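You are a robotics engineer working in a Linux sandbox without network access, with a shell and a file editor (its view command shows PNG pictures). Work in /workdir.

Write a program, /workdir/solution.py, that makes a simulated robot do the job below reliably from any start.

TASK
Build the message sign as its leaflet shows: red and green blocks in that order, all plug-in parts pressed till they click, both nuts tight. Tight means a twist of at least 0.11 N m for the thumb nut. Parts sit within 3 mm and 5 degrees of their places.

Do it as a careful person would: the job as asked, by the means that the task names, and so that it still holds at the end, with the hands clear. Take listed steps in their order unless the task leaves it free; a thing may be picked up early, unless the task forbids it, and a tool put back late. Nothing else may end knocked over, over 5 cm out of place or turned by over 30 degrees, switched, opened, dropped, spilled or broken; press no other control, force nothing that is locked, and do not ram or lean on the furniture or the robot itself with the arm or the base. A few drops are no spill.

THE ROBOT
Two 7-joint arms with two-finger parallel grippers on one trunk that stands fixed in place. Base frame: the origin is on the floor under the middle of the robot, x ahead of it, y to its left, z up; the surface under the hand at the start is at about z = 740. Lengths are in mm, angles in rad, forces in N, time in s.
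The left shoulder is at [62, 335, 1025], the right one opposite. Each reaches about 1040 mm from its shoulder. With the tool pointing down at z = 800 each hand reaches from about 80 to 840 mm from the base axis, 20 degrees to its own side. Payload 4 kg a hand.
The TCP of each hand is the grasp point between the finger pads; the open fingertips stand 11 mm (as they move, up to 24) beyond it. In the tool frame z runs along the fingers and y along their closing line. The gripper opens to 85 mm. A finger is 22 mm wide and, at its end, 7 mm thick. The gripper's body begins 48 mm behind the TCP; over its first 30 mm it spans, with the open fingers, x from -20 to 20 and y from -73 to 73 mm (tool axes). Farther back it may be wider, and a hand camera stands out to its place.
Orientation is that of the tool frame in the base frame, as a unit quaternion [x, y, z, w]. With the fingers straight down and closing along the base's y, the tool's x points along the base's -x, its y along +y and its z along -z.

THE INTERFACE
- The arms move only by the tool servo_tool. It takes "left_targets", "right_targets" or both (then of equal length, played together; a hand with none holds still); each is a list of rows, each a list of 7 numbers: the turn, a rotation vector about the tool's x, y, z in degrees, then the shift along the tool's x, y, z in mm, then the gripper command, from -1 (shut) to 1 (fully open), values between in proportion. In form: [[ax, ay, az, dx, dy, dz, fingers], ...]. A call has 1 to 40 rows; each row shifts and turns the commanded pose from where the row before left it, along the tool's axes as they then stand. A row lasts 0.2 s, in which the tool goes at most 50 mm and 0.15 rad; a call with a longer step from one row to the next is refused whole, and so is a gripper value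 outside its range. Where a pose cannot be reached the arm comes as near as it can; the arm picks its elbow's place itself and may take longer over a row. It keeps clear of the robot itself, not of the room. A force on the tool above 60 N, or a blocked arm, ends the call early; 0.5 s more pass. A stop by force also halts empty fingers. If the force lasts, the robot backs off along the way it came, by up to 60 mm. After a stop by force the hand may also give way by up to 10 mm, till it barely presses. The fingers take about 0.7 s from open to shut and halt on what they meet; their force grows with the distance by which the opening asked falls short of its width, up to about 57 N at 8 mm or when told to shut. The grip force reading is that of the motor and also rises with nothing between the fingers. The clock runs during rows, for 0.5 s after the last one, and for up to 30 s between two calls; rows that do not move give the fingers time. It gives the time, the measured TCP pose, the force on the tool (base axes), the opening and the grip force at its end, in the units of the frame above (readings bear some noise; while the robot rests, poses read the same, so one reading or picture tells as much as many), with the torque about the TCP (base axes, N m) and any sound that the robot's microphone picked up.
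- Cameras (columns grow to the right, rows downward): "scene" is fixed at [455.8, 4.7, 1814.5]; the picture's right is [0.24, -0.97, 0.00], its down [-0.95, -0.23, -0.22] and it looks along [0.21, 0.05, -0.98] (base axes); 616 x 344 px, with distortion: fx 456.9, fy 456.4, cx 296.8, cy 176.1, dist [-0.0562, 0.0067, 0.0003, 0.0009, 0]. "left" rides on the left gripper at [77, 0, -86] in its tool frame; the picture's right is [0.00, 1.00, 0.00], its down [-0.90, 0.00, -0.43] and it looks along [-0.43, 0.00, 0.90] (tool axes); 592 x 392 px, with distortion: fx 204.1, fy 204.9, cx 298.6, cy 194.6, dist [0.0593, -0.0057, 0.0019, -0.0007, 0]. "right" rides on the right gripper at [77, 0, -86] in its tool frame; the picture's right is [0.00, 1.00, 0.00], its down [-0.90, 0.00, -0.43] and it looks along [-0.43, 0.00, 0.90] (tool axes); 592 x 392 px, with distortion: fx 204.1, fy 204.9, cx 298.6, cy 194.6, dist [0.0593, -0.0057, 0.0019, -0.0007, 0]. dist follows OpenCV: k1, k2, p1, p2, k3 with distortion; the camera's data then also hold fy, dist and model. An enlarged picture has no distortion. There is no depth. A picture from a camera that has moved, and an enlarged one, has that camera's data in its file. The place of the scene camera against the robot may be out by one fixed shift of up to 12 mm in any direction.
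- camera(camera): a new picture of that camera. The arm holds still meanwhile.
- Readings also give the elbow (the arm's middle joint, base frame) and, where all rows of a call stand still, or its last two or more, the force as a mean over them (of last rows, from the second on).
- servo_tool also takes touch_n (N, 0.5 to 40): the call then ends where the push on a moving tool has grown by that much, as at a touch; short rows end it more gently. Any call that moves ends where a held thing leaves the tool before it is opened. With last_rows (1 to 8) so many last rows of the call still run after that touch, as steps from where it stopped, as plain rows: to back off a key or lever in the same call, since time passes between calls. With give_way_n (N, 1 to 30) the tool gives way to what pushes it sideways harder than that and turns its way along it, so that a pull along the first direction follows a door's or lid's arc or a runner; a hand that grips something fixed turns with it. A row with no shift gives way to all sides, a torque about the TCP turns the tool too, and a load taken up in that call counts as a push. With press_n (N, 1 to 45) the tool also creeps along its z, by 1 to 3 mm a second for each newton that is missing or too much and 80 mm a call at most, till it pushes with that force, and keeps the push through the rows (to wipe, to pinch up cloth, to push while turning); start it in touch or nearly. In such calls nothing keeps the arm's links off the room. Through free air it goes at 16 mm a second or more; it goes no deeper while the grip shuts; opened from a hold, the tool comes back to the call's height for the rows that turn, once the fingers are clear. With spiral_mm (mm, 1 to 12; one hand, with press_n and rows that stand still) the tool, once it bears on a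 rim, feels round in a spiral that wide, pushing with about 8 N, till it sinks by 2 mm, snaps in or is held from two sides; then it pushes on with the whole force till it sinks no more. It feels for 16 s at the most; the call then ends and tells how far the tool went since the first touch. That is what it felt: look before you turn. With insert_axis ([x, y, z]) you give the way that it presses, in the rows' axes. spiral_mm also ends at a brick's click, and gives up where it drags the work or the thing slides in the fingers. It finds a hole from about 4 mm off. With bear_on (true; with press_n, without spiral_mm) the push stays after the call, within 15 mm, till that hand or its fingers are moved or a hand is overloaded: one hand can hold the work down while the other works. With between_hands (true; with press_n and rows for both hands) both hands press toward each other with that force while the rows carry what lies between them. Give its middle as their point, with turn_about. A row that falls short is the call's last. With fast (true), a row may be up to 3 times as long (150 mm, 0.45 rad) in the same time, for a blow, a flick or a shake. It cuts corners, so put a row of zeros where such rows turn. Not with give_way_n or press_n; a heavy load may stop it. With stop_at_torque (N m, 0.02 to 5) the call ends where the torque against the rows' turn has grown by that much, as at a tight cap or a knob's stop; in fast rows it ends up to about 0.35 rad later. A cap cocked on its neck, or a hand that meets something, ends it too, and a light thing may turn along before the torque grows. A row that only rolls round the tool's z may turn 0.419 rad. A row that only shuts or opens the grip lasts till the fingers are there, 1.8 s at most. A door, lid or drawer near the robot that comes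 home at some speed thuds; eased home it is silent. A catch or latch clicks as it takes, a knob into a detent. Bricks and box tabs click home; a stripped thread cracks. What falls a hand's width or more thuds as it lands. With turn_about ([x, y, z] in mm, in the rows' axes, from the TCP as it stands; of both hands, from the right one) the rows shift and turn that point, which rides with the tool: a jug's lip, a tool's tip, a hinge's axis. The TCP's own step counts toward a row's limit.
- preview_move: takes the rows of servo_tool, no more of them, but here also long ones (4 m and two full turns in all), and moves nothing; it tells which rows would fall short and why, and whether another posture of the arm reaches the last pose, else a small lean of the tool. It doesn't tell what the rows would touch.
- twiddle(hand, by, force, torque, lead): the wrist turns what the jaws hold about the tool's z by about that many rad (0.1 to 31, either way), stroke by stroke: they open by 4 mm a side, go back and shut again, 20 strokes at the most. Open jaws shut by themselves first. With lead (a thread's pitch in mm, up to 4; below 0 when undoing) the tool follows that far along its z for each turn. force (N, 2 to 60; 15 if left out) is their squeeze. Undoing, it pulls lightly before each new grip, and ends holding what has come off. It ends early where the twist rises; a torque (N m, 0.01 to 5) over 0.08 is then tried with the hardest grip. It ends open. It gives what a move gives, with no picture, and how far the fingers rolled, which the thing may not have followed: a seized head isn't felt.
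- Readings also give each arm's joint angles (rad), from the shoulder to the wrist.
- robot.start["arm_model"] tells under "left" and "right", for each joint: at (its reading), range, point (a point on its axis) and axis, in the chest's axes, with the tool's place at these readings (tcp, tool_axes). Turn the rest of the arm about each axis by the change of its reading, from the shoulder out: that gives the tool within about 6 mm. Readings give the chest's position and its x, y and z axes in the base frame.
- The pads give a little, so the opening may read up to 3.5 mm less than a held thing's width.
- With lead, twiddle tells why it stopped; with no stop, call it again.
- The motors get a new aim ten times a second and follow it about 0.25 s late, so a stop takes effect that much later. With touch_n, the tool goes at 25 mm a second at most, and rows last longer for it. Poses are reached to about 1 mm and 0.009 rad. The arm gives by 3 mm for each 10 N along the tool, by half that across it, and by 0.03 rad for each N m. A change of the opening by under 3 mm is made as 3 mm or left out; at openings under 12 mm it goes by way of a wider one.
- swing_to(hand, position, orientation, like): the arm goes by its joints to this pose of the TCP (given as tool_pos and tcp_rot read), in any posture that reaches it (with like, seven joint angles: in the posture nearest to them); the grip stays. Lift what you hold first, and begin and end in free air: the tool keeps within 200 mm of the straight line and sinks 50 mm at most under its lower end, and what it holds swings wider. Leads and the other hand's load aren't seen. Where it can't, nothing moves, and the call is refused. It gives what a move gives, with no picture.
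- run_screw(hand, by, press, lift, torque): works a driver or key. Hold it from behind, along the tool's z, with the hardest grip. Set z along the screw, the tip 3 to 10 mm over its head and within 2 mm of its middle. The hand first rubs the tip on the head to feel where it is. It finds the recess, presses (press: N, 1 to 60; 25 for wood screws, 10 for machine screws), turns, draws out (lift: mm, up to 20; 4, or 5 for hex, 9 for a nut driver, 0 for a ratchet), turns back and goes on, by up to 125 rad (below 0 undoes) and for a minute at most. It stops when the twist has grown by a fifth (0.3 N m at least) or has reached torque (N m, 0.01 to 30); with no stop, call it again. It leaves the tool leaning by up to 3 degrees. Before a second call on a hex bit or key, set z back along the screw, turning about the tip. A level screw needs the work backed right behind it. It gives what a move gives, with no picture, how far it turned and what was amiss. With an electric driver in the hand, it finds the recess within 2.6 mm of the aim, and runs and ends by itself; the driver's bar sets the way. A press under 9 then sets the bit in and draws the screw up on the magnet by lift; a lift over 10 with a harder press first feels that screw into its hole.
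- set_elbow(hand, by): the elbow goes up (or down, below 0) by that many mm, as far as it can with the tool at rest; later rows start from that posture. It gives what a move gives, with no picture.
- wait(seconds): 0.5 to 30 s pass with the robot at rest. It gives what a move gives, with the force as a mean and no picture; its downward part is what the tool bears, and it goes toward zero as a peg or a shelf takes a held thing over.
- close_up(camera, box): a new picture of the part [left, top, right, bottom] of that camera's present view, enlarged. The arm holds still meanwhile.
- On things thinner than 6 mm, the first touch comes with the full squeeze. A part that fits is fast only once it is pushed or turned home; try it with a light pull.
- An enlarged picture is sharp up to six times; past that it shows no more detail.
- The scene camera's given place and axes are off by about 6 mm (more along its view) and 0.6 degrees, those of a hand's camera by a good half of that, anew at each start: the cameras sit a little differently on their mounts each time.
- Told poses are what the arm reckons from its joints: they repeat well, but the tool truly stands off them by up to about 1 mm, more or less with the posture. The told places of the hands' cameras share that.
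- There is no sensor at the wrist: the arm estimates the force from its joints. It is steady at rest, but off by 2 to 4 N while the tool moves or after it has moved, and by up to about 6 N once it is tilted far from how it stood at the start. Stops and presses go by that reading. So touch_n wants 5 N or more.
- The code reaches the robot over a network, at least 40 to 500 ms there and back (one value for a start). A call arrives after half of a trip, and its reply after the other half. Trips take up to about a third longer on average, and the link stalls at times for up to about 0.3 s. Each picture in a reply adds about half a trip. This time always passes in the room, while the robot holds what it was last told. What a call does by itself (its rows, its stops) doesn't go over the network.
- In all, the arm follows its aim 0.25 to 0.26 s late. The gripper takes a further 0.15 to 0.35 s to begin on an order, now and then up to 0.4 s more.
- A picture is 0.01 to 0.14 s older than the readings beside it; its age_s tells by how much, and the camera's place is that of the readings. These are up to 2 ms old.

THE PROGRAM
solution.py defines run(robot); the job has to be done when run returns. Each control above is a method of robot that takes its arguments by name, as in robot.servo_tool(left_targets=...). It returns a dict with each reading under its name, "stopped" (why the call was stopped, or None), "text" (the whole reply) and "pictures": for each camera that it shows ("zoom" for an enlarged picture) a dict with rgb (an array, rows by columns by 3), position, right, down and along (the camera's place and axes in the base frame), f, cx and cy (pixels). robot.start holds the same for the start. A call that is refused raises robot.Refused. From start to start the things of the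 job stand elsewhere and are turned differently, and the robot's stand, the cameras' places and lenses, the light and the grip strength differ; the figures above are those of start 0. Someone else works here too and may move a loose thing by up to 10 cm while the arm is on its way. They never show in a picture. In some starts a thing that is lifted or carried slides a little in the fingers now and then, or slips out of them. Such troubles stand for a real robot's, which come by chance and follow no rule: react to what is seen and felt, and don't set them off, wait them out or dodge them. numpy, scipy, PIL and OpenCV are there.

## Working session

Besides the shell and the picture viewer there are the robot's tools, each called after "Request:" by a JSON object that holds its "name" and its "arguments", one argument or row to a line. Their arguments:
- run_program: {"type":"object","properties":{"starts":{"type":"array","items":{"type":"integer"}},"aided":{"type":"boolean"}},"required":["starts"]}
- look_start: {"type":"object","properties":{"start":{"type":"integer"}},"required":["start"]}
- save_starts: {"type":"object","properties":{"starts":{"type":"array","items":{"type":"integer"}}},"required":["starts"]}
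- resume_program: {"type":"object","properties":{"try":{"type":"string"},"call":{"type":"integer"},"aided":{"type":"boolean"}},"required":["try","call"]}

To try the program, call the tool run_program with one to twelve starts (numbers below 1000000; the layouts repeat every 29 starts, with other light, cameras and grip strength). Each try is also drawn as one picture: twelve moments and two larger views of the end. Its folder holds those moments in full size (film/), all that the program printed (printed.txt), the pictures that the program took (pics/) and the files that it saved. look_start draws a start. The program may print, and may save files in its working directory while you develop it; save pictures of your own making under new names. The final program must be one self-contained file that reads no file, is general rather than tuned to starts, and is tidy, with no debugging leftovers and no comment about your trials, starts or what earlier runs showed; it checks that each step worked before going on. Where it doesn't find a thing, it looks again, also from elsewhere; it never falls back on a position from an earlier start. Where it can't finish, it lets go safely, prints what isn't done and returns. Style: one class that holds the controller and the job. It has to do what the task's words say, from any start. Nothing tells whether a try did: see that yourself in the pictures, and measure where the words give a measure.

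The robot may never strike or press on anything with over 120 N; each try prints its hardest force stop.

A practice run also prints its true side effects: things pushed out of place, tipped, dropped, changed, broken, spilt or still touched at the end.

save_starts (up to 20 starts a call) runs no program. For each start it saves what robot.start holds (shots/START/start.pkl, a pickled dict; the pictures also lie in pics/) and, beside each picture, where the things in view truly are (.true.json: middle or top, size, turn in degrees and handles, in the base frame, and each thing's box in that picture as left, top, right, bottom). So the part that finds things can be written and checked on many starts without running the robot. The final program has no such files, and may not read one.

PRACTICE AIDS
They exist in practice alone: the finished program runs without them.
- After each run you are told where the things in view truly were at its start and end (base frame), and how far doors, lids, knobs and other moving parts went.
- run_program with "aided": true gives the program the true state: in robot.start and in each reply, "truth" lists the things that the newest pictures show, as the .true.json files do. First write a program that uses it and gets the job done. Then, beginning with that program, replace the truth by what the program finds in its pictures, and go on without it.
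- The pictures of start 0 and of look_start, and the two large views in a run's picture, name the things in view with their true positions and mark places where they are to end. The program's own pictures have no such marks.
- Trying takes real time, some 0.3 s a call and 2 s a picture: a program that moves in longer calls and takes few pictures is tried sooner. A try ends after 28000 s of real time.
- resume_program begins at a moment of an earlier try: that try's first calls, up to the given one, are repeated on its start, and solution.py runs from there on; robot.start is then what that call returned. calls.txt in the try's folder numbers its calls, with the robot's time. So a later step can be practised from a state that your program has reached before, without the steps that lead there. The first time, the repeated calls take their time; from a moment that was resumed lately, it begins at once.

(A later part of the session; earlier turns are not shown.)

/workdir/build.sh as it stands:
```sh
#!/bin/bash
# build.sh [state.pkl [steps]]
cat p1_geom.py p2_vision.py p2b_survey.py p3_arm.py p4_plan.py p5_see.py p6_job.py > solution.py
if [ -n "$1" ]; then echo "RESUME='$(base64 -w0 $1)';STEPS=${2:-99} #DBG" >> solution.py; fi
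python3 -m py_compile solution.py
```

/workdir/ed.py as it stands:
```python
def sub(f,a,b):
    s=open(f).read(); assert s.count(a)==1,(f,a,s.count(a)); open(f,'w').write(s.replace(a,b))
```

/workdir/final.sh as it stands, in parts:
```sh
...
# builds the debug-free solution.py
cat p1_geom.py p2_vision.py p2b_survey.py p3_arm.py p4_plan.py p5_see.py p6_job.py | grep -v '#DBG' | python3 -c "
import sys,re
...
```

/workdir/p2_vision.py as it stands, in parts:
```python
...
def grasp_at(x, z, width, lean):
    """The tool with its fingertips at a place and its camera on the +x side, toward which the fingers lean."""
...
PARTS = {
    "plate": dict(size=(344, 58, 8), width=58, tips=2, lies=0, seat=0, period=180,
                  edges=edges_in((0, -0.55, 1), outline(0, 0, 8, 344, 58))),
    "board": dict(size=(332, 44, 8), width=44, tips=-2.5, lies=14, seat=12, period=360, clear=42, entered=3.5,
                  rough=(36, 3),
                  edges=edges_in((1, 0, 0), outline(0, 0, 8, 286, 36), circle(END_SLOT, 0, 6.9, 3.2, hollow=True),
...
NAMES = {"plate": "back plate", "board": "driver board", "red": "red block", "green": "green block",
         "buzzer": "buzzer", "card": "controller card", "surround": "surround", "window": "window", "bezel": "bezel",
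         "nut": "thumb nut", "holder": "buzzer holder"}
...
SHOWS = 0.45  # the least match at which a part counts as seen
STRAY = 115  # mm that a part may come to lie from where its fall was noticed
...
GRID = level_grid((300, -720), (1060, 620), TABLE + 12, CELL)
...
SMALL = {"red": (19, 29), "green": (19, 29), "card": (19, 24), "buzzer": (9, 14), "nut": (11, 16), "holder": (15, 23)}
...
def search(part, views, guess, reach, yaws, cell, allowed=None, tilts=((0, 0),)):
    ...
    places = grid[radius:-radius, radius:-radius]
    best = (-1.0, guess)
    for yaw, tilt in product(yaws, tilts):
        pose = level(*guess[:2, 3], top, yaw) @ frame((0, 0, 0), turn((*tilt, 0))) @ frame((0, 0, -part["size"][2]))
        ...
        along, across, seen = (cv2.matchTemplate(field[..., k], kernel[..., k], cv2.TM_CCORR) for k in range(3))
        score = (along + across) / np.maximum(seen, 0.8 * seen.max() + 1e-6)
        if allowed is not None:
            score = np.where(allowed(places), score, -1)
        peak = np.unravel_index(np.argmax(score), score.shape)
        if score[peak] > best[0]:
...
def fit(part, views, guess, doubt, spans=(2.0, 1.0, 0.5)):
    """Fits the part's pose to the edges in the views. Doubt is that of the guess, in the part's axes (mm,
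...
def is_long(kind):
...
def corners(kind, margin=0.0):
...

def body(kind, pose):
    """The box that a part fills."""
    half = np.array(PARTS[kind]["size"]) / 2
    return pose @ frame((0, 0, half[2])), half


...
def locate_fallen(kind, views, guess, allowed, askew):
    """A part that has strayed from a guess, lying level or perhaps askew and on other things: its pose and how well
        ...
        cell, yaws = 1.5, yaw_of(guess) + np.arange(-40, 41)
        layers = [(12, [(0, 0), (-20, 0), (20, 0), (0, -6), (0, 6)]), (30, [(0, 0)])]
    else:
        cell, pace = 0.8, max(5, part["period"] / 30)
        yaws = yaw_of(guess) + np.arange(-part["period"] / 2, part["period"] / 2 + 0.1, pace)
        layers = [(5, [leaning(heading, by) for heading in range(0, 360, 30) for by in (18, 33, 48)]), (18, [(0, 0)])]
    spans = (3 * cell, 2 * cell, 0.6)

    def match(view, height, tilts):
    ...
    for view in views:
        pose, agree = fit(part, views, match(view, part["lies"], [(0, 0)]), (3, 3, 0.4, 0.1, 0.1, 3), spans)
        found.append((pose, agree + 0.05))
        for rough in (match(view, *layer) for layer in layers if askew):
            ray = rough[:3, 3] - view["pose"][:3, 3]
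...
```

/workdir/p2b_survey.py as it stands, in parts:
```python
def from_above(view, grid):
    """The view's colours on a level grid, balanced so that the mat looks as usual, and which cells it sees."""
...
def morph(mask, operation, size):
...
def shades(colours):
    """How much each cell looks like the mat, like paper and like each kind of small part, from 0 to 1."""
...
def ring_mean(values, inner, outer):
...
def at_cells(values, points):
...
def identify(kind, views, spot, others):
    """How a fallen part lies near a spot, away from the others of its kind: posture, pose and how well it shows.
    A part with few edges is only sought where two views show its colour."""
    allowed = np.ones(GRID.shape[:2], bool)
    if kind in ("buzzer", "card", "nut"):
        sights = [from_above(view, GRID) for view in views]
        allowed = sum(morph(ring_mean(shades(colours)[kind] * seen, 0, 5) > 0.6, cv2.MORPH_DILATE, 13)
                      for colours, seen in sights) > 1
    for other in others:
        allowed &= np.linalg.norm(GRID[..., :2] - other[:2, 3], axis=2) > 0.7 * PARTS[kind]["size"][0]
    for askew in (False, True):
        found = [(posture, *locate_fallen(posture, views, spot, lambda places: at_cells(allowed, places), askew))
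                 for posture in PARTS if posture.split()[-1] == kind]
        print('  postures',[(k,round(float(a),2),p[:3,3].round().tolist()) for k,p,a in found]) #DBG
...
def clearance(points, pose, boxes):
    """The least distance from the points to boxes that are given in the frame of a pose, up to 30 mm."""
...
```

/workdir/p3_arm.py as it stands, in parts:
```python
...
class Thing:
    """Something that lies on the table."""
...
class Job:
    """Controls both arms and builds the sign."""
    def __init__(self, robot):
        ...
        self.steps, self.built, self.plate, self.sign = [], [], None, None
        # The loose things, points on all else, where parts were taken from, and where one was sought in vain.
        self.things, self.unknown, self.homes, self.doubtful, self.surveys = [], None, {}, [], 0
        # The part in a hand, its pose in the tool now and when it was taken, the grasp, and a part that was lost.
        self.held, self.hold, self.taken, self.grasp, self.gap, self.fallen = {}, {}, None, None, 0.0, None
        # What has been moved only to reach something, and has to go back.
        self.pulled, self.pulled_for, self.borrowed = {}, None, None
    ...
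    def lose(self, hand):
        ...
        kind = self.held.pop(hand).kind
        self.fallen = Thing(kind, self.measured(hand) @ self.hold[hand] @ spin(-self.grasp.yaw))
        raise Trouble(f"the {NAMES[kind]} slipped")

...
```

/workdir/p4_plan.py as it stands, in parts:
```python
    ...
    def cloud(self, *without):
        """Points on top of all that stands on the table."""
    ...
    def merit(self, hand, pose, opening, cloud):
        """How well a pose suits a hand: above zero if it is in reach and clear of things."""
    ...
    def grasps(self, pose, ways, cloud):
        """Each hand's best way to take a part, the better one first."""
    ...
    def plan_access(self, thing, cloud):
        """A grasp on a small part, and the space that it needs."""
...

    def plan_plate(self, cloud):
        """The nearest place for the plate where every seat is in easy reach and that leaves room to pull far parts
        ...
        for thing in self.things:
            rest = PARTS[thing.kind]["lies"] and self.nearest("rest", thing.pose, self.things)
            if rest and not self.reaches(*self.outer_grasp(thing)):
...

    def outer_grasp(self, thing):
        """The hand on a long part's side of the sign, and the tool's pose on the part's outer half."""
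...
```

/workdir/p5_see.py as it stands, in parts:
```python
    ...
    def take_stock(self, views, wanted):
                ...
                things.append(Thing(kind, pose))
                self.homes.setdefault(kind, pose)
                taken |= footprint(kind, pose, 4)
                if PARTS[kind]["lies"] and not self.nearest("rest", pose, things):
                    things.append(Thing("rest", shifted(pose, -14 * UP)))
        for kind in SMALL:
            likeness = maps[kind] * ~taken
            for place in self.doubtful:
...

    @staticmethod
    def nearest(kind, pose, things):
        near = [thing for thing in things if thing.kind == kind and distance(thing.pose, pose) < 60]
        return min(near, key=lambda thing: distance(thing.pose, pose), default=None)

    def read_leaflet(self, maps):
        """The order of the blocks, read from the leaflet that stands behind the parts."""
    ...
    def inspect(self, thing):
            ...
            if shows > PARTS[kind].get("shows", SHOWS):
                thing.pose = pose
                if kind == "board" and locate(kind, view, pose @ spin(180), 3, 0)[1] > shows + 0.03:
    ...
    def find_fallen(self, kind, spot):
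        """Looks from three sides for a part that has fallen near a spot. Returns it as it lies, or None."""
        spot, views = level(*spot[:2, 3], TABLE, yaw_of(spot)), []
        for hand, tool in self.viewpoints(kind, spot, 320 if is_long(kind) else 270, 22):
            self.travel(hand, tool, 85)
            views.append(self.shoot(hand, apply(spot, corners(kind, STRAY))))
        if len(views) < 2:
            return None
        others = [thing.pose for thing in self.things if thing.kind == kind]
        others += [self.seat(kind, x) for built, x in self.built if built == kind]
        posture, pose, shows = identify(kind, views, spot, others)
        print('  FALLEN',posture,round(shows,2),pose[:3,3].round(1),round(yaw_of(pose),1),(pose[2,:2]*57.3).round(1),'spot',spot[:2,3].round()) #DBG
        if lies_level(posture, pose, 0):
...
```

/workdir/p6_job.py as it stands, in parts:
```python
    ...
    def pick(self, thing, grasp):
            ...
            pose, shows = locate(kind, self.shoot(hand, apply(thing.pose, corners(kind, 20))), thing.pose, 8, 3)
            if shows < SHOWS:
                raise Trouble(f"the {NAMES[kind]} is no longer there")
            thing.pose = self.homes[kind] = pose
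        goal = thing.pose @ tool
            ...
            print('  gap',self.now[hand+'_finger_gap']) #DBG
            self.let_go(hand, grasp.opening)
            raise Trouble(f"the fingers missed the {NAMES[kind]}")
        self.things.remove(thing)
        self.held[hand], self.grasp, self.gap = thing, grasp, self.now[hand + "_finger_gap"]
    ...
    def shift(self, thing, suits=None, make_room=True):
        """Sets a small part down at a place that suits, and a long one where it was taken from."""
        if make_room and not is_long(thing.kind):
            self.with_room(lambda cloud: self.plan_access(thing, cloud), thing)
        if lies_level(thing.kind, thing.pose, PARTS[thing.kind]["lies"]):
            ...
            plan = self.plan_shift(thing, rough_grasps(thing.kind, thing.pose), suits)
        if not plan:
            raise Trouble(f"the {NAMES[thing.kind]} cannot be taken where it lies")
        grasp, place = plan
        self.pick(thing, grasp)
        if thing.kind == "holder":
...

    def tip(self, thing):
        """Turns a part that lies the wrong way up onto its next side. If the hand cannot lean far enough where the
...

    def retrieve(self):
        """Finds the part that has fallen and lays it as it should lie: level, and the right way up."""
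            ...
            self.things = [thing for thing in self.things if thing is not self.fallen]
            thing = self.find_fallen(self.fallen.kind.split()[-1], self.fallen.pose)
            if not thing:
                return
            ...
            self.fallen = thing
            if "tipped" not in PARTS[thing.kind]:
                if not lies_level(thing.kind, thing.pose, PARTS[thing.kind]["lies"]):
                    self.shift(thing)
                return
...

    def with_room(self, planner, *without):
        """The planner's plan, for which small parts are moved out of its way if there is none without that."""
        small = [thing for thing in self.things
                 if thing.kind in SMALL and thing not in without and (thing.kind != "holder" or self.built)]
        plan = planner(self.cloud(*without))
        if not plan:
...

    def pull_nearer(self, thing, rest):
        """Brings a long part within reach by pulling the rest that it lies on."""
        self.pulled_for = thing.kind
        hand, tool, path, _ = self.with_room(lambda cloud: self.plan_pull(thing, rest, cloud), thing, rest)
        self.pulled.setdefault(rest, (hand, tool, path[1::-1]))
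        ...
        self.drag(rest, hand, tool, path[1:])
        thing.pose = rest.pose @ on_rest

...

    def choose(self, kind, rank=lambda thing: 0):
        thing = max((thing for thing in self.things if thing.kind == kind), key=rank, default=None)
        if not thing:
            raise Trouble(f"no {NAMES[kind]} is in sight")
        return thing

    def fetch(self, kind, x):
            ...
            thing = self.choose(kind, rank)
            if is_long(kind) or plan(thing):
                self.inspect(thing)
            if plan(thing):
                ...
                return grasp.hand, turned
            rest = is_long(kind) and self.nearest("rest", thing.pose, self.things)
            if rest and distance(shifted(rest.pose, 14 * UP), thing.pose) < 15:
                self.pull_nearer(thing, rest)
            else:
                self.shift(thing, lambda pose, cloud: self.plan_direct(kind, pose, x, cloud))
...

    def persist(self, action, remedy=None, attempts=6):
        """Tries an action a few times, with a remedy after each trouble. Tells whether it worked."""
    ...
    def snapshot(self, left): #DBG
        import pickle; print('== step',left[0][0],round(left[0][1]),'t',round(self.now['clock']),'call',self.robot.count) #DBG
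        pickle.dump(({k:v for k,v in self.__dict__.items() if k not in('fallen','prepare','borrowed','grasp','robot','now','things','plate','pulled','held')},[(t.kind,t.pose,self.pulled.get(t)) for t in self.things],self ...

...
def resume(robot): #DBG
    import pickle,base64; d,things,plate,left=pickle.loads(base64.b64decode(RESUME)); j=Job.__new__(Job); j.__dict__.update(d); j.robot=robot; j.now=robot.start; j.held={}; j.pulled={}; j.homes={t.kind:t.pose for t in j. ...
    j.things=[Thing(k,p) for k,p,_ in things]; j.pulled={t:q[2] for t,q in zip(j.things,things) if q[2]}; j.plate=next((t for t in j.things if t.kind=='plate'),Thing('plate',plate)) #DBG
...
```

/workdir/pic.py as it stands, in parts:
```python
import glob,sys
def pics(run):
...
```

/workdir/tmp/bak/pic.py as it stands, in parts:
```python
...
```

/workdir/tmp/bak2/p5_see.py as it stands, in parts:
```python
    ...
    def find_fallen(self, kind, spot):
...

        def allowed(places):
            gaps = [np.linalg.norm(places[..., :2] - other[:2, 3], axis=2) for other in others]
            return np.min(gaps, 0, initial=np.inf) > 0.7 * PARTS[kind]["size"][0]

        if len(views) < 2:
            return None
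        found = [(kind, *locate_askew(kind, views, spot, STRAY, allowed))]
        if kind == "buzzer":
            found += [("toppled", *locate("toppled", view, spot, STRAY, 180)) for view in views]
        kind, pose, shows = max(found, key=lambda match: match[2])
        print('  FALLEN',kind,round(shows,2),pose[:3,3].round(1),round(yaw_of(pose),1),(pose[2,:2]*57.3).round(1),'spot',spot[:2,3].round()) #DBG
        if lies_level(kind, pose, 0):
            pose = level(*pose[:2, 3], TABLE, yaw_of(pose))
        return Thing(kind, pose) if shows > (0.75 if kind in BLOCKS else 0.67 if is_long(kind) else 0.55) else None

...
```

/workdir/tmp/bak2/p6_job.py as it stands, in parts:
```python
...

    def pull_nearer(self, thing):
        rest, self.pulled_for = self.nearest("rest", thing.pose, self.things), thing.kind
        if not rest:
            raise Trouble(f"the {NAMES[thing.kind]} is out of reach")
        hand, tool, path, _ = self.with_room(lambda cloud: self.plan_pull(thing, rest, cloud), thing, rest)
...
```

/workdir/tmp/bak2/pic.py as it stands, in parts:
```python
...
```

```bash
cd /workdir; sh() { grep -v -E '^  (taken|held|press|sign|label)|^SHORT|^stock|^lower' runs/076_start$1/log.txt | grep -A$3 "INJECT $2" | tail -n $3 | cut -c1-230; echo; }; sh 143 window 16; sh 146 window 14; sh 150 window 12; sh 151 buzzer 16;  sh 145 nut 22
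```

```text
Trouble: the window slipped.
  postures [('window', 0.48, [649.0, 96.0, 754.0])]
  postures [('window', 0.54, [648.0, 107.0, 767.0])]
  FALLEN window 0.54 [648.3 107.2 766.8] 91.2 [-0.  -2.9] spot [666. 166.]
  TRUTH [([737.0, 194.0, 741.0], [344.0, 58.0, 3.0])] found mid None
== step window 0 t 1843 call 937
  locate window 0.52 0.55 [740.2 202.2 754. ] 99.72
  locate window 0.39 0.48 [737.9 195.2 754. ] 99.69
Trouble: the window is no longer there.
== step window 0 t 1888 call 959
  locate window 0.51 0.55 [740.2 203.3 754. ] 99.8
  locate window 0.42 0.5 [737.9 195.1 754. ] 99.71
Trouble: the window is no longer there.
== step window 0 t 1934 call 981
  locate window 0.52 0.55 [740.5 202.2 754. ] 99.7
  locate window 0.43 0.52 [738.1 195.1 754. ] 99.7

Trouble: the window slipped.
  postures [('window', 0.39, [585.0, 6.0, 754.0])]
  postures [('window', 0.55, [584.0, -5.0, 767.0])]
  FALLEN window 0.55 [583.9  -5.2 766.8] 91.3 [-0.1 -5. ] spot [569.  55.]
  TRUTH [([661.0, 91.0, 761.0], [344.0, 58.0, 3.0])] found mid None
== step window 0 t 1800 call 889
  locate window 0.35 0.29 [662.9 111.7 754. ] 81.44
  locate window 0.36 0.34 [662.9 111.5 754. ] 83.3
  locate window 0.41 0.25 [662.3 112.8 754. ] 82.35
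Trouble: the window is not where it was seen.
  postures [('window', 0.42, [660.0, 89.0, 754.0])]
  postures [('window', 0.54, [583.0, 18.0, 768.0])]
  FALLEN window 0.54 [583.   17.5 767.9] 91.3 [ 0.  -2.1] spot [666. 132.]
  TRUTH [([661.0, 91.0, 761.0], [344.0, 58.0, 3.0])] found mid None

Trouble: the window slipped.
  postures [('window', 0.45, [510.0, 98.0, 754.0])]
  postures [('window', 0.69, [510.0, 89.0, 741.0])]
  FALLEN window 0.69 [509.9  89.1 741.2] 90.8 [1.  2.1] spot [491.  77.]
  TRUTH [([509.0, 89.0, 743.0], [344.0, 58.0, 3.0])] found mid [509.9  89.1 742.7]
Trouble: the window cannot be taken where it lies.
  postures [('window', 0.38, [510.0, 100.0, 754.0])]
  postures [('window', 0.59, [574.0, 105.0, 766.0])]
  FALLEN window 0.59 [573.7 104.8 766.1] 91.2 [-0.1  1.4] spot [510.  89.]
  TRUTH [([509.0, 89.0, 743.0], [344.0, 58.0, 3.0])] found mid None
== step window 0 t 2260 call 1058
  locate window 0.46 0.51 [509.7  99.2 754. ] 91.28

Trouble: the buzzer slipped.
  postures [('buzzer', 0.91, [590.0, -217.0, 740.0]), ('overturned buzzer', 0.43, [592.0, -218.0, 740.0]), ('toppled buzzer', 0.4, [553.0, -131.0, 740.0])]
  postures [('buzzer', 0.91, [590.0, -217.0, 740.0]), ('overturned buzzer', 0.59, [590.0, -217.0, 747.0]), ('toppled buzzer', 0.62, [551.0, -149.0, 760.0])]
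  FALLEN buzzer 0.91 [ 590.3 -217.1  740. ] 23.8 [0. 0.] spot [ 589. -208.]
  TRUTH [([590.0, -215.0, 748.0], [18.0, 18.0, 15.0])] found mid [ 590.3 -217.1  747.5]
== step buzzer 132 t 1459 call 719
  locate buzzer 0.59 0.93 [ 590.4 -217.   740.1] 23.77
  locate buzzer 0.81 0.9 [ 590.8 -216.7  740.1] 23.77
  locate buzzer 0.43 0.89 [ 590.5 -216.9  740.2] 23.77
Trouble: the buzzer is no longer there.
== step buzzer 132 t 1504 call 744
  locate buzzer 0.83 0.94 [ 589.1 -215.6  740.1] -0.0
  locate buzzer 0.82 0.91 [ 588.8 -215.4  740.1] 0.0
  locate buzzer 0.43 0.79 [ 590.4 -216.8  740.2] 0.0
Trouble: the buzzer is no longer there.
== step buzzer 132 t 1562 call 770

Trouble: the thumb nut slipped.
  postures [('nut', 0.51, [588.0, -112.0, 740.0]), ('overturned nut', 0.4, [588.0, -112.0, 740.0]), ('toppled nut', 0.44, [588.0, -112.0, 740.0])]
  postures [('nut', 0.55, [590.0, -109.0, 740.0]), ('overturned nut', 0.42, [590.0, -109.0, 740.0]), ('toppled nut', 0.52, [676.0, -25.0, 772.0])]
  FALLEN nut 0.55 [ 590.1 -109.1  739.6] -1.2 [ 9.2 14.4] spot [580. -87.]
  TRUTH [([588.0, -112.0, 747.0], [22.0, 22.0, 15.0]), ([672.0, -28.0, 787.0], [22.0, 22.0, 15.0])] found mid None
== step nut 158 t 1922 call 1057
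  locate nut 0.83 0.83 [ 588.6 -114.2  739.9] 0.0
  locate nut 0.8 0.89 [ 588.3 -113.9  740. ] 0.0
pick nut left 9.4 0 [-0.4  0.6 -0.1] None
  stud 38.36 [-0.11  0.31 -0.  ]
  thread 4.460000000000036 [-1.5, 3.0, 3.7] []
  tw [631.4 127.9 812.7] [-1.5, 2.6, -0.7] ['strokes: 6']
  tw [631.1 128.2 812.2] [-2.0, 1.6, -1.8] ['strokes: 6']
  tw [630.6 127.8 811.4] [0.3, 1.2, -1.0] ['strokes: 3', 'stopped: the twist at the wrist rose to the torque asked for']
  CHECK nut 0.95 [-0.22 -0.13 -0.7 ] [ 0.01 -0.24  0.  ]
== step nut -158 t 2135 call 1084
Trouble: there is no room to work.
== step nut -158 t 2170 call 1104
Trouble: there is no room to work.
== step nut -158 t 2204 call 1122
  locate nut 0.49 0.16 [ 715.5 -644.3  740. ] -0.0
  locate nut 0.44 0.17 [ 716.8 -647.9  740. ] -0.0
```

```bash
cd /workdir && grep -E '^(72[0-9]) ' runs/076_start151/calls.txt | grep close_up; python3 pic.py runs/076_start151 719 729 4; cat runs/0{57,69,75,76}_*/log.txt | grep -B1 -E '^pick|no longer there' | grep locate | awk '{k=$2; s=$3; a=$4; if(!(k in n)||s<ms[k]) ms[k]=s; n[k]++; if(s<0.6||a<0.6) print} END{for(k in n) print k,n[k],ms[k]}' | cut -c1-70 | sort | uniq | head -60
```

```text
723 1479.3 s close_up
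725 1481.6 s close_up
728 1485.6 s close_up
[719, 723, 725, 728]
  locate buzzer 0.4 0.84 [ 590.4 -217.2  740.2] 0.0
  locate buzzer 0.41 0.82 [ 590.5 -217.3  740.2] 0.0
  locate buzzer 0.41 0.89 [ 590.5 -217.2  740.3] 0.0
  locate buzzer 0.43 0.79 [ 590.4 -216.8  740.2] 0.0
  locate buzzer 0.43 0.89 [ 590.5 -216.9  740.2] 23.77
  locate buzzer 0.58 0.41 [ 574.1 -182.4  740. ] 0.0
  locate nut 0.87 0.52 [ 809.6 -402.1  739.9] -0.0
  locate nut 0.87 0.55 [ 805.2 -374.   739.9] 0.0
  locate window 0.37 0.46 [737.9 195.2 754. ] 99.76
  locate window 0.39 0.48 [737.9 195.2 754. ] 99.69
  locate window 0.4 0.51 [737.7 195.  754. ] 99.69
  locate window 0.42 0.5 [737.9 195.1 754. ] 99.71
  locate window 0.43 0.52 [738.1 195.1 754. ] 99.7
  locate window 0.48 0.73 [752.9 266.  754. ] 82.63
bezel 31 0.7
board 53 0.87
buzzer 58 0.4
card 55 0.65
green 115 0.75
holder 2 0.91
nut 83 0.75
overturned 14 card
plate 15 0.74
red 224 0.8
surround 40 0.89
toppled 8 nut
window 40 0.37
```

View /workdir/tmp/m.png

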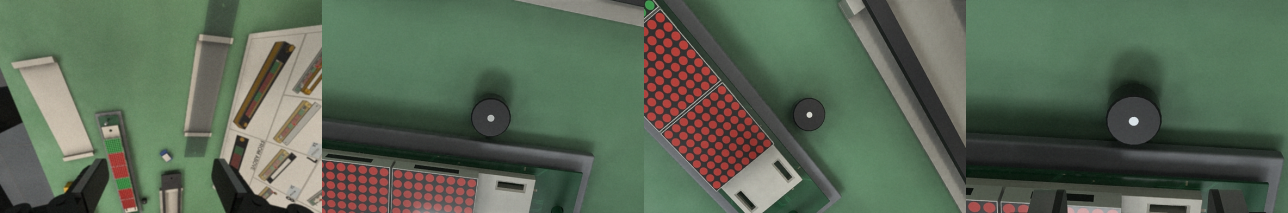

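```bash
cd /workdir && cat > tmp/e1.py <<'E'
from ed import sub
v='p2_vision.py'
sub(v,'''    best = (-1.0, guess)
''','''    best, free = (-1.0, guess), allowed is None or allowed(places)
''')
sub(v,'''        score = (along + across) / np.maximum(seen, 0.8 * seen.max() + 1e-6)
        if allowed is not None:
            score = np.where(allowed(places), score, -1)
''','''        score = np.where(free, (along + across) / np.maximum(seen, 0.8 * seen.max() + 1e-6), -1)
''')
sub(v,'''        layers = [(12, [(0, 0), (-20, 0), (20, 0), (0, -6), (0, 6)]), (30, [(0, 0)])]
''','''        layers = [(8, [(0, 0), (-10, 0), (10, 0), (0, -3), (0, 3)]), (30, [(0, 0)]),
                  (18, [*product((-36, -20, 0, 20, 36), (-6, 0, 6))])]
''')
sub(v,'''for by in (18, 33, 48)]), (18, [(0, 0)])]
''','''for by in (18, 33, 48)]),
                  (18, [(0, 0)]), (38, [(0, 0)])]
''')
sub(v,'''        pose, agree = fit(part, views, match(view, part["lies"], [(0, 0)]), (3, 3, 0.4, 0.1, 0.1, 3), spans)
        found.append((pose, agree + 0.05))
''','''        for height in {0, part["lies"]}:
            pose, agree = fit(part, views, match(view, height, [(0, 0)]), (3, 3, 0.4, 0.1, 0.1, 3), spans)
            found.append((pose, agree + 0.05))
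''')
sub(v,'''def body(kind, pose):
    """The box that a part fills."""
    half = np.array(PARTS[kind]["size"]) / 2
    return pose @ frame((0, 0, half[2])), half
''','''def body(kind, pose, margin=0.0):
    """The box that a part fills."""
    half = np.array(PARTS[kind]["size"]) / 2
    return pose @ frame((0, 0, half[2])), half + margin
''')
b='p2b_survey.py'
sub(b,'''    allowed = np.ones(GRID.shape[:2], bool)
    if kind in ("buzzer", "card", "nut"):
        sights = [from_above(view, GRID) for view in views]
        allowed = sum(morph(ring_mean(shades(colours)[kind] * seen, 0, 5) > 0.6, cv2.MORPH_DILATE, 13)
                      for colours, seen in sights) > 1
    for other in others:
        allowed &= np.linalg.norm(GRID[..., :2] - other[:2, 3], axis=2) > 0.7 * PARTS[kind]["size"][0]
    for askew in (False, True):
        found = [(posture, *locate_fallen(posture, views, spot, lambda places: at_cells(allowed, places), askew))
''','''
    def allowed(places):
        free = np.ones(GRID.shape[:2], bool)
        if kind in ("buzzer", "card", "nut"):
            sights = [from_above(view, GRID + UP * (places[0, 0, 2] - 3 - GRID[0, 0, 2])) for view in views]
            free = sum(morph(ring_mean(shades(colours)[kind] * seen, 0, 5) > 0.6, cv2.MORPH_DILATE, 13)
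                       for colours, seen in sights) > 1
        for other in others:
            free &= np.linalg.norm(GRID[..., :2] - other[:2, 3], axis=2) > 0.7 * PARTS[kind]["size"][0]
        return at_cells(free, places)

    for askew in (False, True):
        found = [(posture, *locate_fallen(posture, views, spot, allowed, askew))
''')
e='p5_see.py'
sub(e,'''        """Looks from three sides for a part that has fallen near a spot. Returns it as it lies, or None."""
        spot, views = level(*spot[:2, 3], TABLE, yaw_of(spot)), []
''','''        """Looks from three sides for a part that has fallen near a spot, with what could be mistaken for it
        blanked out. Returns it as it lies, or None."""
        spot, views = level(*spot[:2, 3], TABLE, yaw_of(spot)), []
        known = [(built, self.seat(built, x)) for built, x in self.built]
        known += [(thing.kind, thing.pose) for thing in self.things
                  if thing.kind == kind or is_long(kind) and is_long(thing.kind) and thing.kind != "rest"]
''')
sub(e,'''            views.append(self.shoot(hand, apply(spot, corners(kind, STRAY))))
''','''            views.append(self.shoot(hand, apply(spot, corners(kind, STRAY))))
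            views[-1]["boxes"] += [body(*thing, 1.5) for thing in known]
''')
sub(e,'''        others = [thing.pose for thing in self.things if thing.kind == kind]
        others += [self.seat(kind, x) for built, x in self.built if built == kind]
        posture, pose, shows = identify(kind, views, spot, others)
''','''        posture, pose, shows = identify(kind, views, spot, [pose for other, pose in known if other == kind])
''')
E
./px tmp/e1.py && ./build.sh && cat > tmp/g5.py <<'E'
exec(open('tmp/job.py').read())
import time,re
L=[]
for f in sys.argv[1:]:
    kind,spot,views,others,T=pickle.load(open(f,'rb'))
    if not T: continue
    n=int(re.findall(r'fall_(\d+)',f)[0]); S=[s for s in glob.glob(os.path.dirname(f)+'/state_*.pkl') if int(re.findall(r'state_(\d+)',s)[0])<=n]
    if S:
        j=job(max(S,key=lambda s:int(re.findall(r'state_(\d+)',s)[0])))
        known=[(b,j.seat(b,x)) for b,x in j.built]+[(t.kind,t.pose) for t in j.things if t.kind!=kind and is_long(kind) and is_long(t.kind) and t.kind!='rest']
        for v in views: v['boxes']=v['boxes'][:6]+[body(*t,1.5) for t in known]
    spot=level(*spot[:2,3],TABLE,yaw_of(spot)); t=time.time()
    print=lambda *a: L.append(a)
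    k,pose,ag=identify(kind,views,spot,others)
    mid=apply(pose,(0,0,PARTS[k]['size'][2]/2)); T=sorted(T,key=lambda t:np.linalg.norm(mid-t['centre']))
    builtins.print(f[5:],k,round(ag,2),'err',round(np.linalg.norm(mid-T[0]['centre']),1),'tilt',round(np.degrees(np.arccos(min(1,pose[2,2])))),'T',(T[0]['centre'][2],T[0].get('tilt')),[a for _,a,_ in L[-1][1]],round(time.time()-t),flush=True)
E
cat > tmp/ls_falls.py <<'E'
import pickle,glob,sys
for f in sorted(glob.glob('runs/*/fall_*.pkl')):
    k,*_,T=pickle.load(open(f,'rb'))
    if k in sys.argv[1:] and T: print(f)
E
python3 tmp/ls_falls.py window > tmp/w.txt; wc -l tmp/w.txt; grep -v -E '076_start146/fall_(9|10)' tmp/w.txt | xargs -n 4 -P 2 env OMP_NUM_THREADS=1 ./px tmp/g5.py | sort
```

```text
16 tmp/w.txt
Still running in the background as job /tmp/bash_jobs.1000/8fd11c8f0ac3 (pid 17220).
```

```bash
cd /workdir && cat > tmp/e2.py <<'E'
from ed import sub
p='p4_plan.py'
sub(p,'''    def plan_plate(self, cloud):''','''    def plan_slide(self, thing):
        """How a part can be slid into the open with the fingertips on its top: the grasp, and the tool's first and
        last pose."""
        (length, width, height), cloud = PARTS[thing.kind]["size"], self.cloud(thing)
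        start = level(*apply(thing.pose, (0, 0, height)), yaw_of(thing.pose))
        space, slope = [((0, 0, 0), (length / 2, width / 2, 99))], np.linalg.norm(thing.pose[2, :2])
        turns = [yaw for yaw in (0, 90, 180, 270) if yaw % 180 == 0 or length == width]
        ways = [(yaw, grasp_at(0, 2 + 14 * slope + lean / 5, width - 14, lean), max(width - 28, -6))
                for yaw in turns for lean in (0, 20)]
        shifts = product(range(-60, 61, 15), range(-60, 61, 15), (0, -12, 12) if is_long(thing.kind) else [0])
        slides = []
        for x, y, yaw in shifts:
            way = [start @ level(x * share, y * share, 0, yaw * share) for share in np.linspace(0, 1, 5)]
            rooms = [clearance(cloud, pose, space) for pose in way]
            if min(rooms) > min(rooms[0], 3) - 1 and rooms[-1] > rooms[0] + 3:
                slides.append((min(rooms[-1], 25) - np.linalg.norm((x, y, yaw)) / 10, way[-1]))
        for (_, end), grasp in product(sorted(slides, key=lambda slide: -slide[0]), self.grasps(start, ways, cloud)):
            first, last = (pose @ spin(grasp.yaw) @ grasp.tool for pose in (start, end))
            if self.merit(grasp.hand, last, grasp.opening, cloud) > 0:
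                return grasp, first, last
        return None

    def plan_plate(self, cloud):''')
j='p6_job.py'
sub(j,'''            if shows < SHOWS:
                raise Trouble(f"the {NAMES[kind]} is no longer there")
''','''            if shows < SHOWS - 0.1 * (not is_long(kind)):
                self.fallen = thing if is_long(kind) else self.fallen
                raise Trouble(f"the {NAMES[kind]} is no longer there")
''')
sub(j,'''            self.let_go(hand, grasp.opening)
            raise Trouble(f"the fingers missed''','''            self.let_go(hand, grasp.opening)
            self.fallen = thing if is_long(kind) else self.fallen
            raise Trouble(f"the fingers missed''')
sub(j,'''        if make_room and not is_long(thing.kind):
            self.with_room(''','''        if make_room and not is_long(thing.kind) and self.plan_access(thing, self.cloud(thing, *self.movable())):
            self.with_room(''')
sub(j,'''        if not plan:
            raise Trouble(f"the {NAMES[thing.kind]} cannot be taken where it lies")
''','''        if not plan:
            self.slide_free(thing)
            raise Trouble(f"the {NAMES[thing.kind]} could not be taken where it lay")
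''')
sub(j,'''    def tip(self, thing):''','''    def slide_free(self, thing):
        """Slides a part that is hemmed in into the open, where it has to be sought anew."""
        plan = thing.kind != "holder" and self.plan_slide(thing)
        if plan:
            grasp, first, last = plan
            self.travel(grasp.hand, shifted(first, 20 * UP), grasp.opening)
            self.move(grasp.hand, shifted(first, -12 * UP), step=3, touch_n=6)
            way = last @ np.linalg.inv(first)
            print('slide',thing.kind,grasp.hand,(self.measured(grasp.hand)-first)[2,3].round(1),(last-first)[:2,3].round(),round(yaw_of(way))) #DBG
            self.move(grasp.hand, way @ self.aim[grasp.hand], step=2.5, press_n=8)
            print('     ',(self.measured(grasp.hand)-last)[:3,3].round(1),self.now['stopped']) #DBG
            self.rise(grasp.hand, self.aim[grasp.hand][2, 3] + 30)
            thing.pose, self.fallen = way @ thing.pose, thing

    def tip(self, thing):''')
sub(j,'''    def with_room(self, planner, *without):
        """The planner's plan, for which small parts are moved out of its way if there is none without that."""
        small = [thing for thing in self.things
                 if thing.kind in SMALL and thing not in without and (thing.kind != "holder" or self.built)]
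''','''    def movable(self):
        """The small things that may be moved out of the way."""
        return [thing for thing in self.things if thing.kind in SMALL and (thing.kind != "holder" or self.built)]

    def with_room(self, planner, *without):
        """The planner's plan, for which small parts are moved out of its way if there is none without that."""
        small = [thing for thing in self.movable() if thing not in without]
''')
E
./px tmp/e2.py; sleep 240; cat /tmp/bash_jobs.1000/8fd11c8f0ac3/stdout
```

```text
16 tmp/w.txt
```

```bash
cat /tmp/bash_jobs.1000/8fd11c8f0ac3/stdout /tmp/bash_jobs.1000/8fd11c8f0ac3/stderr; cd /workdir; cat tmp/w.txt | tr '\n' ' '
```

```text
16 tmp/w.txt
056_start101/fall_436.pkl window 0.62 err 1.8 tilt 42 T (762.0, 45) [0.62] 105
056_start101/fall_454.pkl window 0.52 err 141.8 tilt 12 T (758.0, 36) [0.52] 108
056_start101/fall_474.pkl window 0.61 err 142.9 tilt 1 T (760.0, 40) [0.61] 109
056_start102/fall_502.pkl window 0.76 err 1.5 tilt 0 T (755.0, 0) [0.76] 109
056_start106/fall_434.pkl window 0.89 err 1.8 tilt 3 T (751.0, 3) [0.89] 106
056_start106/fall_451.pkl window 0.85 err 1.7 tilt 3 T (751.0, 3) [0.85] 106
056_start106/fall_462.pkl window 0.74 err 1.8 tilt 4 T (751.0, 3) [0.74] 107
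076_start143/fall_912.pkl window 0.8 err 0.8 tilt 0 T (741.0, 0) [0.8] 109
076_start145/fall_822.pkl window 0.96 err 2.3 tilt 3 T (749.0, 3) [0.96] 112
076_start146/fall_863.pkl window 0.79 err 1.2 tilt 10 T (761.0, 12) [0.79] 111
076_start146/fall_895.pkl window 0.79 err 1.5 tilt 11 T (761.0, 12) [0.79] 105
076_start150/fall_1028.pkl window 0.9 err 2.4 tilt 0 T (743.0, 3) [0.9] 104
076_start150/fall_1034.pkl window 0.82 err 2.4 tilt 0 T (743.0, 3) [0.82] 116
runs/056_start101/fall_436.pkl runs/056_start101/fall_454.pkl runs/056_start101/fall_474.pkl runs/056_start102/fall_502.pkl runs/056_start106/fall_434.pkl runs/056_start106/fall_451.pkl runs/056_start106/fall_462.pkl runs/076_start143/fall_912.pkl runs/076_start145/fall_822.pkl runs/076_start146/fall_863.pkl runs/076_start146/fall_895.pkl runs/076_start146/fall_925.pkl runs/076_start146/fall_955.pkl runs/076_start146/fall_985.pkl runs/076_start150/fall_1028.pkl runs/076_start150/fall_1034.pkl 
```

```bash
cd /workdir && ls runs/076_start150/state_10* runs/076_start146/state_88* runs/076_start145/state_1[01]*; ./build.sh runs/076_start150/state_1058.pkl; (python3 tmp/ls_falls.py nut buzzer card | grep -v 055_ | xargs -n 50 -P 1 env OMP_NUM_THREADS=1 ./px tmp/g5.py > tmp/g5.out 2>&1 &) ; python3 tmp/ls_falls.py nut buzzer card | grep -v 055_ | wc -l
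```

```text
runs/076_start145/state_1019.pkl
runs/076_start145/state_1057.pkl
runs/076_start145/state_1084.pkl
runs/076_start145/state_1104.pkl
runs/076_start145/state_1122.pkl
runs/076_start145/state_119.pkl
runs/076_start146/state_889.pkl
runs/076_start150/state_1014.pkl
runs/076_start150/state_1058.pkl
runs/076_start150/state_1078.pkl
runs/076_start150/state_1098.pkl
28
```

Request:
{"name": "resume_program", "arguments": {
  "try": "076_start150",
  "call": 1058,
  "aided": true
}}

```text
start 150: the program ran to its end; ended at 2507 s after 104 calls; force stops 0; side effects: none; picture: runs/077_start150/film.png
truly, at the start (base frame, mm): sign back plate middle [570.0, 77.0, 764.0], turned -88.0 degrees; driver board middle [444.0, 245.0, 758.0], turned -89.0 degrees; sign surround middle [473.0, -174.0, 752.0], turned -88.0 degrees; sign window middle [719.0, 249.0, 755.0], turned -94.0 degrees; sign bezel middle [733.0, -135.0, 756.0], turned -87.0 degrees; green dot matrix block middle [531.0, 391.0, 747.0], turned -101.0 degrees; red dot matrix block middle [567.0, 296.0, 747.0], turned 107.0 degrees; red dot matrix block middle [679.0, -349.0, 747.0], turned 173.0 degrees; green dot matrix block middle [649.0, -133.0, 747.0], turned -58.0 degrees; red dot matrix block middle [593.0, 378.0, 747.0], turned 89.0 degrees; red dot matrix block middle [631.0, 295.0, 747.0], turned 69.0 degrees; controller card middle [573.0, -266.0, 747.0], turned 17.0 degrees; buzzer middle [577.0, -187.0, 748.0], turned -32.0 degrees; thumb nut middle [641.0, -297.0, 747.0], turned 96.0 degrees; thumb nut middle [581.0, -139.0, 747.0], turned 157.0 degrees; parts rest middle [444.0, 245.0, 747.0], turned -89.0 degrees
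truly, at the end (base frame, mm): sign back plate middle [569.0, 79.0, 764.0], turned -89.0 degrees; driver board middle [569.0, 79.0, 756.0], turned -89.0 degrees; sign surround middle [570.0, 79.0, 760.0], turned -89.0 degrees; sign window middle [509.0, 89.0, 743.0], turned -89.0 degrees; sign bezel middle [733.0, -135.0, 756.0], turned -87.0 degrees; green dot matrix block middle [567.0, 176.0, 762.0], turned -89.0 degrees; red dot matrix block middle [571.0, 21.0, 762.0], turned -89.0 degrees; red dot matrix block middle [572.0, -18.0, 762.0], turned 91.0 degrees; green dot matrix block middle [570.0, 59.0, 762.0], turned -89.0 degrees; red dot matrix block middle [569.0, 98.0, 762.0], turned -88.0 degrees; red dot matrix block middle [568.0, 137.0, 762.0], turned 91.0 degrees; controller card middle [573.0, -53.0, 762.0], turned 92.0 degrees; buzzer middle [566.0, 211.0, 762.0], turned -64.0 degrees; thumb nut middle [641.0, -297.0, 747.0], turned 96.0 degrees; thumb nut middle [582.0, -139.0, 747.0], turned 157.0 degrees; power lead middle [569.0, -475.0, 743.0]
Trouble: there is no room to work.
Trouble: there is no room to work.
Trouble: there is no room to work.
Trouble: there is no room to work.
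Trouble: there is no room to work.
Trouble: there is no room to work.
Stopped. Not fitted: window, bezel, thumb nut, thumb nut.
```

```bash
cd /workdir && cat > tmp/e2.py <<'E'
from ed import sub
e='p5_see.py'; j='p6_job.py'; a='p3_arm.py'
sub(e,'''                self.homes.setdefault(kind, pose)
                taken |= footprint(kind, pose, 4)
                if PARTS[kind]["lies"] and not self.nearest("rest", pose, things):
                    things.append(Thing("rest", shifted(pose, -14 * UP)))
''','''                taken |= footprint(kind, pose, 4)
                if not self.built:
                    self.homes[kind] = pose
                    things += [Thing("rest", shifted(pose, -14 * UP))] if PARTS[kind]["lies"] else []
''')
sub(j,"thing.pose = self.homes[kind] = pose","thing.pose = pose")
sub(j,'''            if "tipped" not in PARTS[thing.kind]:
                if not lies_level(thing.kind, thing.pose, PARTS[thing.kind]["lies"]):
''','''            if "tipped" not in PARTS[thing.kind]:
                if self.is_astray(thing):
''')
sub(j,'''    def retrieve(self):''','''    def is_astray(self, thing):
        """Whether a part lies askew, or off the middle of the rest that it needs."""
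        lies = PARTS[thing.kind]["lies"]
        return not lies_level(thing.kind, thing.pose, lies) or lies and distance(thing.pose, self.homes[thing.kind]) > 15

    def retrieve(self):''')
sub(j,'''            thing = self.find_fallen(self.fallen.kind.split()[-1], self.fallen.pose)
''','''            thing = self.find_fallen(self.fallen.kind.split()[-1], self.fallen.pose)
''')
sub(j,'''    def pull_nearer(self, thing, rest):
        """Brings a long part within reach by pulling the rest that it lies on."""
        self.pulled_for = thing.kind
''','''    def pull_nearer(self, thing):
        """Brings a long part within reach by pulling the rest that it lies on."""
        rest, self.pulled_for = self.rest_under(thing), thing.kind
''')
sub(j,"thing.pose = rest.pose @ on_rest","thing.pose = self.homes[thing.kind] = rest.pose @ on_rest")
sub(j,'''            if is_long(kind) or plan(thing):
''','''            if self.is_astray(thing):
                self.fallen = thing
                raise Trouble(f"the {NAMES[kind]} does not lie as it should")
            if is_long(kind) or plan(thing):
''')
sub(j,'''            rest = is_long(kind) and self.nearest("rest", thing.pose, self.things)
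            if rest and distance(shifted(rest.pose, 14 * UP), thing.pose) < 15:
                self.pull_nearer(thing, rest)
''','''            if PARTS[kind]["lies"]:
                self.pull_nearer(thing)
''')
sub(e,'''    @staticmethod
    def nearest(kind, pose, things):
        near = [thing for thing in things if thing.kind == kind and distance(thing.pose, pose) < 60]
        return min(near, key=lambda thing: distance(thing.pose, pose), default=None)

''','')
sub('p4_plan.py','''self.nearest("rest", thing.pose, self.things)''','''self.rest_under(thing)''')
sub('p4_plan.py','''    def outer_grasp(self, thing):''','''    def rest_under(self, thing):
        return self.choose("rest", lambda rest: -distance(rest.pose, thing.pose))

    def outer_grasp(self, thing):''')
sub(j,'''    def choose(self, kind, rank=lambda thing: 0):
        thing = max((thing for thing in self.things if thing.kind == kind), key=rank, default=None)
        if not thing:
''','''    def choose(self, kind, rank=lambda thing: 0):
        """The best thing of a kind. If there is none, it is to be sought again where one has slipped."""
        thing = max((thing for thing in self.things if thing.kind == kind), key=rank, default=None)
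        if not thing:
            self.fallen = self.slipped.get(kind)
''')
sub(a,'''        self.fallen = Thing(kind, self.measured(hand) @ self.hold[hand] @ spin(-self.grasp.yaw))
''','''        pose = self.measured(hand) @ self.hold[hand] @ spin(-self.grasp.yaw)
        self.fallen = self.slipped[kind.split()[-1]] = Thing(kind, pose)
''')
sub(a,'''        # The part in a hand, its pose in the tool now and when it was taken, the grasp, and a part that was lost.
        self.held, self.hold, self.taken, self.grasp, self.gap, self.fallen = {}, {}, None, None, 0.0, None
''','''        # The part in a hand, its pose in the tool now and when it was taken, the grasp and the jaws' gap.
        self.held, self.hold, self.taken, self.grasp, self.gap = {}, {}, None, None, 0.0
        # The part that is to be sought, and the last one of each kind that has slipped.
        self.fallen, self.slipped = None, {}
''')
sub(a,"where parts were taken from, and where","where long parts belong, and where")
sub(j,"j.homes={t.kind:t.pose for t in j.things} if 0 else {k:p for k,p,_ in things}; j.fallen=None;","j.slipped={}; j.fallen=None;")
sub(j,"if k not in('fallen',","if k not in('fallen','slipped','D','rng',")
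sub(j,"def persist(self, action, remedy=None, attempts=6):","def persist(self, action, remedy=None, attempts=8):")
E
./px tmp/e2.py && grep -n 'nearest' p[1-6]*.py | grep -v '"""' | cut -c1-120; ./build.sh runs/076_start150/state_1058.pkl; cat >> solution.py <<'E'
_r=Job.run
def r(self):
    w=self.choose('window'); self.things=[t for t in self.things if t.kind!='rest' or distance(t.pose,w.pose)>20]; _r(self)
Job.run=r
E
```

```text
(no output)
```

Request:
{"name": "resume_program", "arguments": {
  "try": "076_start150",
  "call": 1058,
  "aided": true
}}

```text
start 150: the program ran to its end; ended at 3243 s after 254 calls; force stops 0; side effects: none; picture: runs/078_start150/film.png
truly, at the start (base frame, mm): sign back plate middle [570.0, 77.0, 764.0], turned -88.0 degrees; driver board middle [444.0, 245.0, 758.0], turned -89.0 degrees; sign surround middle [473.0, -174.0, 752.0], turned -88.0 degrees; sign window middle [719.0, 249.0, 755.0], turned -94.0 degrees; sign bezel middle [733.0, -135.0, 756.0], turned -87.0 degrees; green dot matrix block middle [531.0, 391.0, 747.0], turned -101.0 degrees; red dot matrix block middle [567.0, 296.0, 747.0], turned 107.0 degrees; red dot matrix block middle [679.0, -349.0, 747.0], turned 173.0 degrees; green dot matrix block middle [649.0, -133.0, 747.0], turned -58.0 degrees; red dot matrix block middle [593.0, 378.0, 747.0], turned 89.0 degrees; red dot matrix block middle [631.0, 295.0, 747.0], turned 69.0 degrees; controller card middle [573.0, -266.0, 747.0], turned 17.0 degrees; buzzer middle [577.0, -187.0, 748.0], turned -32.0 degrees; thumb nut middle [641.0, -297.0, 747.0], turned 96.0 degrees; thumb nut middle [581.0, -139.0, 747.0], turned 157.0 degrees; parts rest middle [444.0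, 245.0, 747.0], turned -89.0 degrees
truly, at the end (base frame, mm): sign back plate middle [569.0, 79.0, 764.0], turned -89.0 degrees; driver board middle [569.0, 79.0, 756.0], turned -89.0 degrees; sign surround middle [570.0, 79.0, 760.0], turned -89.0 degrees; sign window middle [509.0, 89.0, 743.0], turned -89.0 degrees; sign bezel middle [733.0, -135.0, 756.0], turned -87.0 degrees; green dot matrix block middle [567.0, 176.0, 762.0], turned -89.0 degrees; red dot matrix block middle [571.0, 21.0, 762.0], turned -89.0 degrees; red dot matrix block middle [572.0, -18.0, 762.0], turned 91.0 degrees; green dot matrix block middle [570.0, 59.0, 762.0], turned -89.0 degrees; red dot matrix block middle [569.0, 98.0, 762.0], turned -88.0 degrees; red dot matrix block middle [568.0, 137.0, 762.0], turned 91.0 degrees; controller card middle [573.0, -53.0, 762.0], turned 92.0 degrees; buzzer middle [566.0, 211.0, 762.0], turned -64.0 degrees; thumb nut middle [641.0, -297.0, 747.0], turned 96.0 degrees; thumb nut middle [582.0, -139.0, 747.0], turned 157.0 degrees; power lead middle [569.0, -475.0, 743.0]
Trouble: the window does not lie as it should.
Trouble: the window could not be taken where it lay.
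Trouble: the window could not be taken where it lay.
Trouble: the window could not be taken where it lay.
Trouble: the window does not lie as it should.
Trouble: the window could not be taken where it lay.
Trouble: the window could not be taken where it lay.
Trouble: the window could not be taken where it lay.
Trouble: the window does not lie as it should.
Trouble: the window could not be taken where it lay.
Trouble: the window could not be taken where it lay.
Trouble: the window could not be taken where it lay.
Trouble: the window does not lie as it should.
Trouble: the window could not be taken where it lay.
Trouble: the window could not be taken where it lay.
Trouble: the window could not be taken where it lay.
Trouble: the window does not lie as it should.
Trouble: the window could not be taken where it lay.
Trouble: the window could not be taken where it lay.
Trouble: the window could not be taken where it lay.
Trouble: the window does not lie as it should.
Trouble: the window could not be taken where it lay.
Trouble: the window could not be taken where it lay.
Trouble: the window could not be taken where it lay.
Trouble: the window does not lie as it should.
Trouble: the window could not be taken where it lay.
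Trouble: the window could not be taken where it lay.
Trouble: the window could not be taken where it lay.
Trouble: the window does not lie as it should.
Stopped. Not fitted: window, bezel, thumb nut, thumb nut.
```

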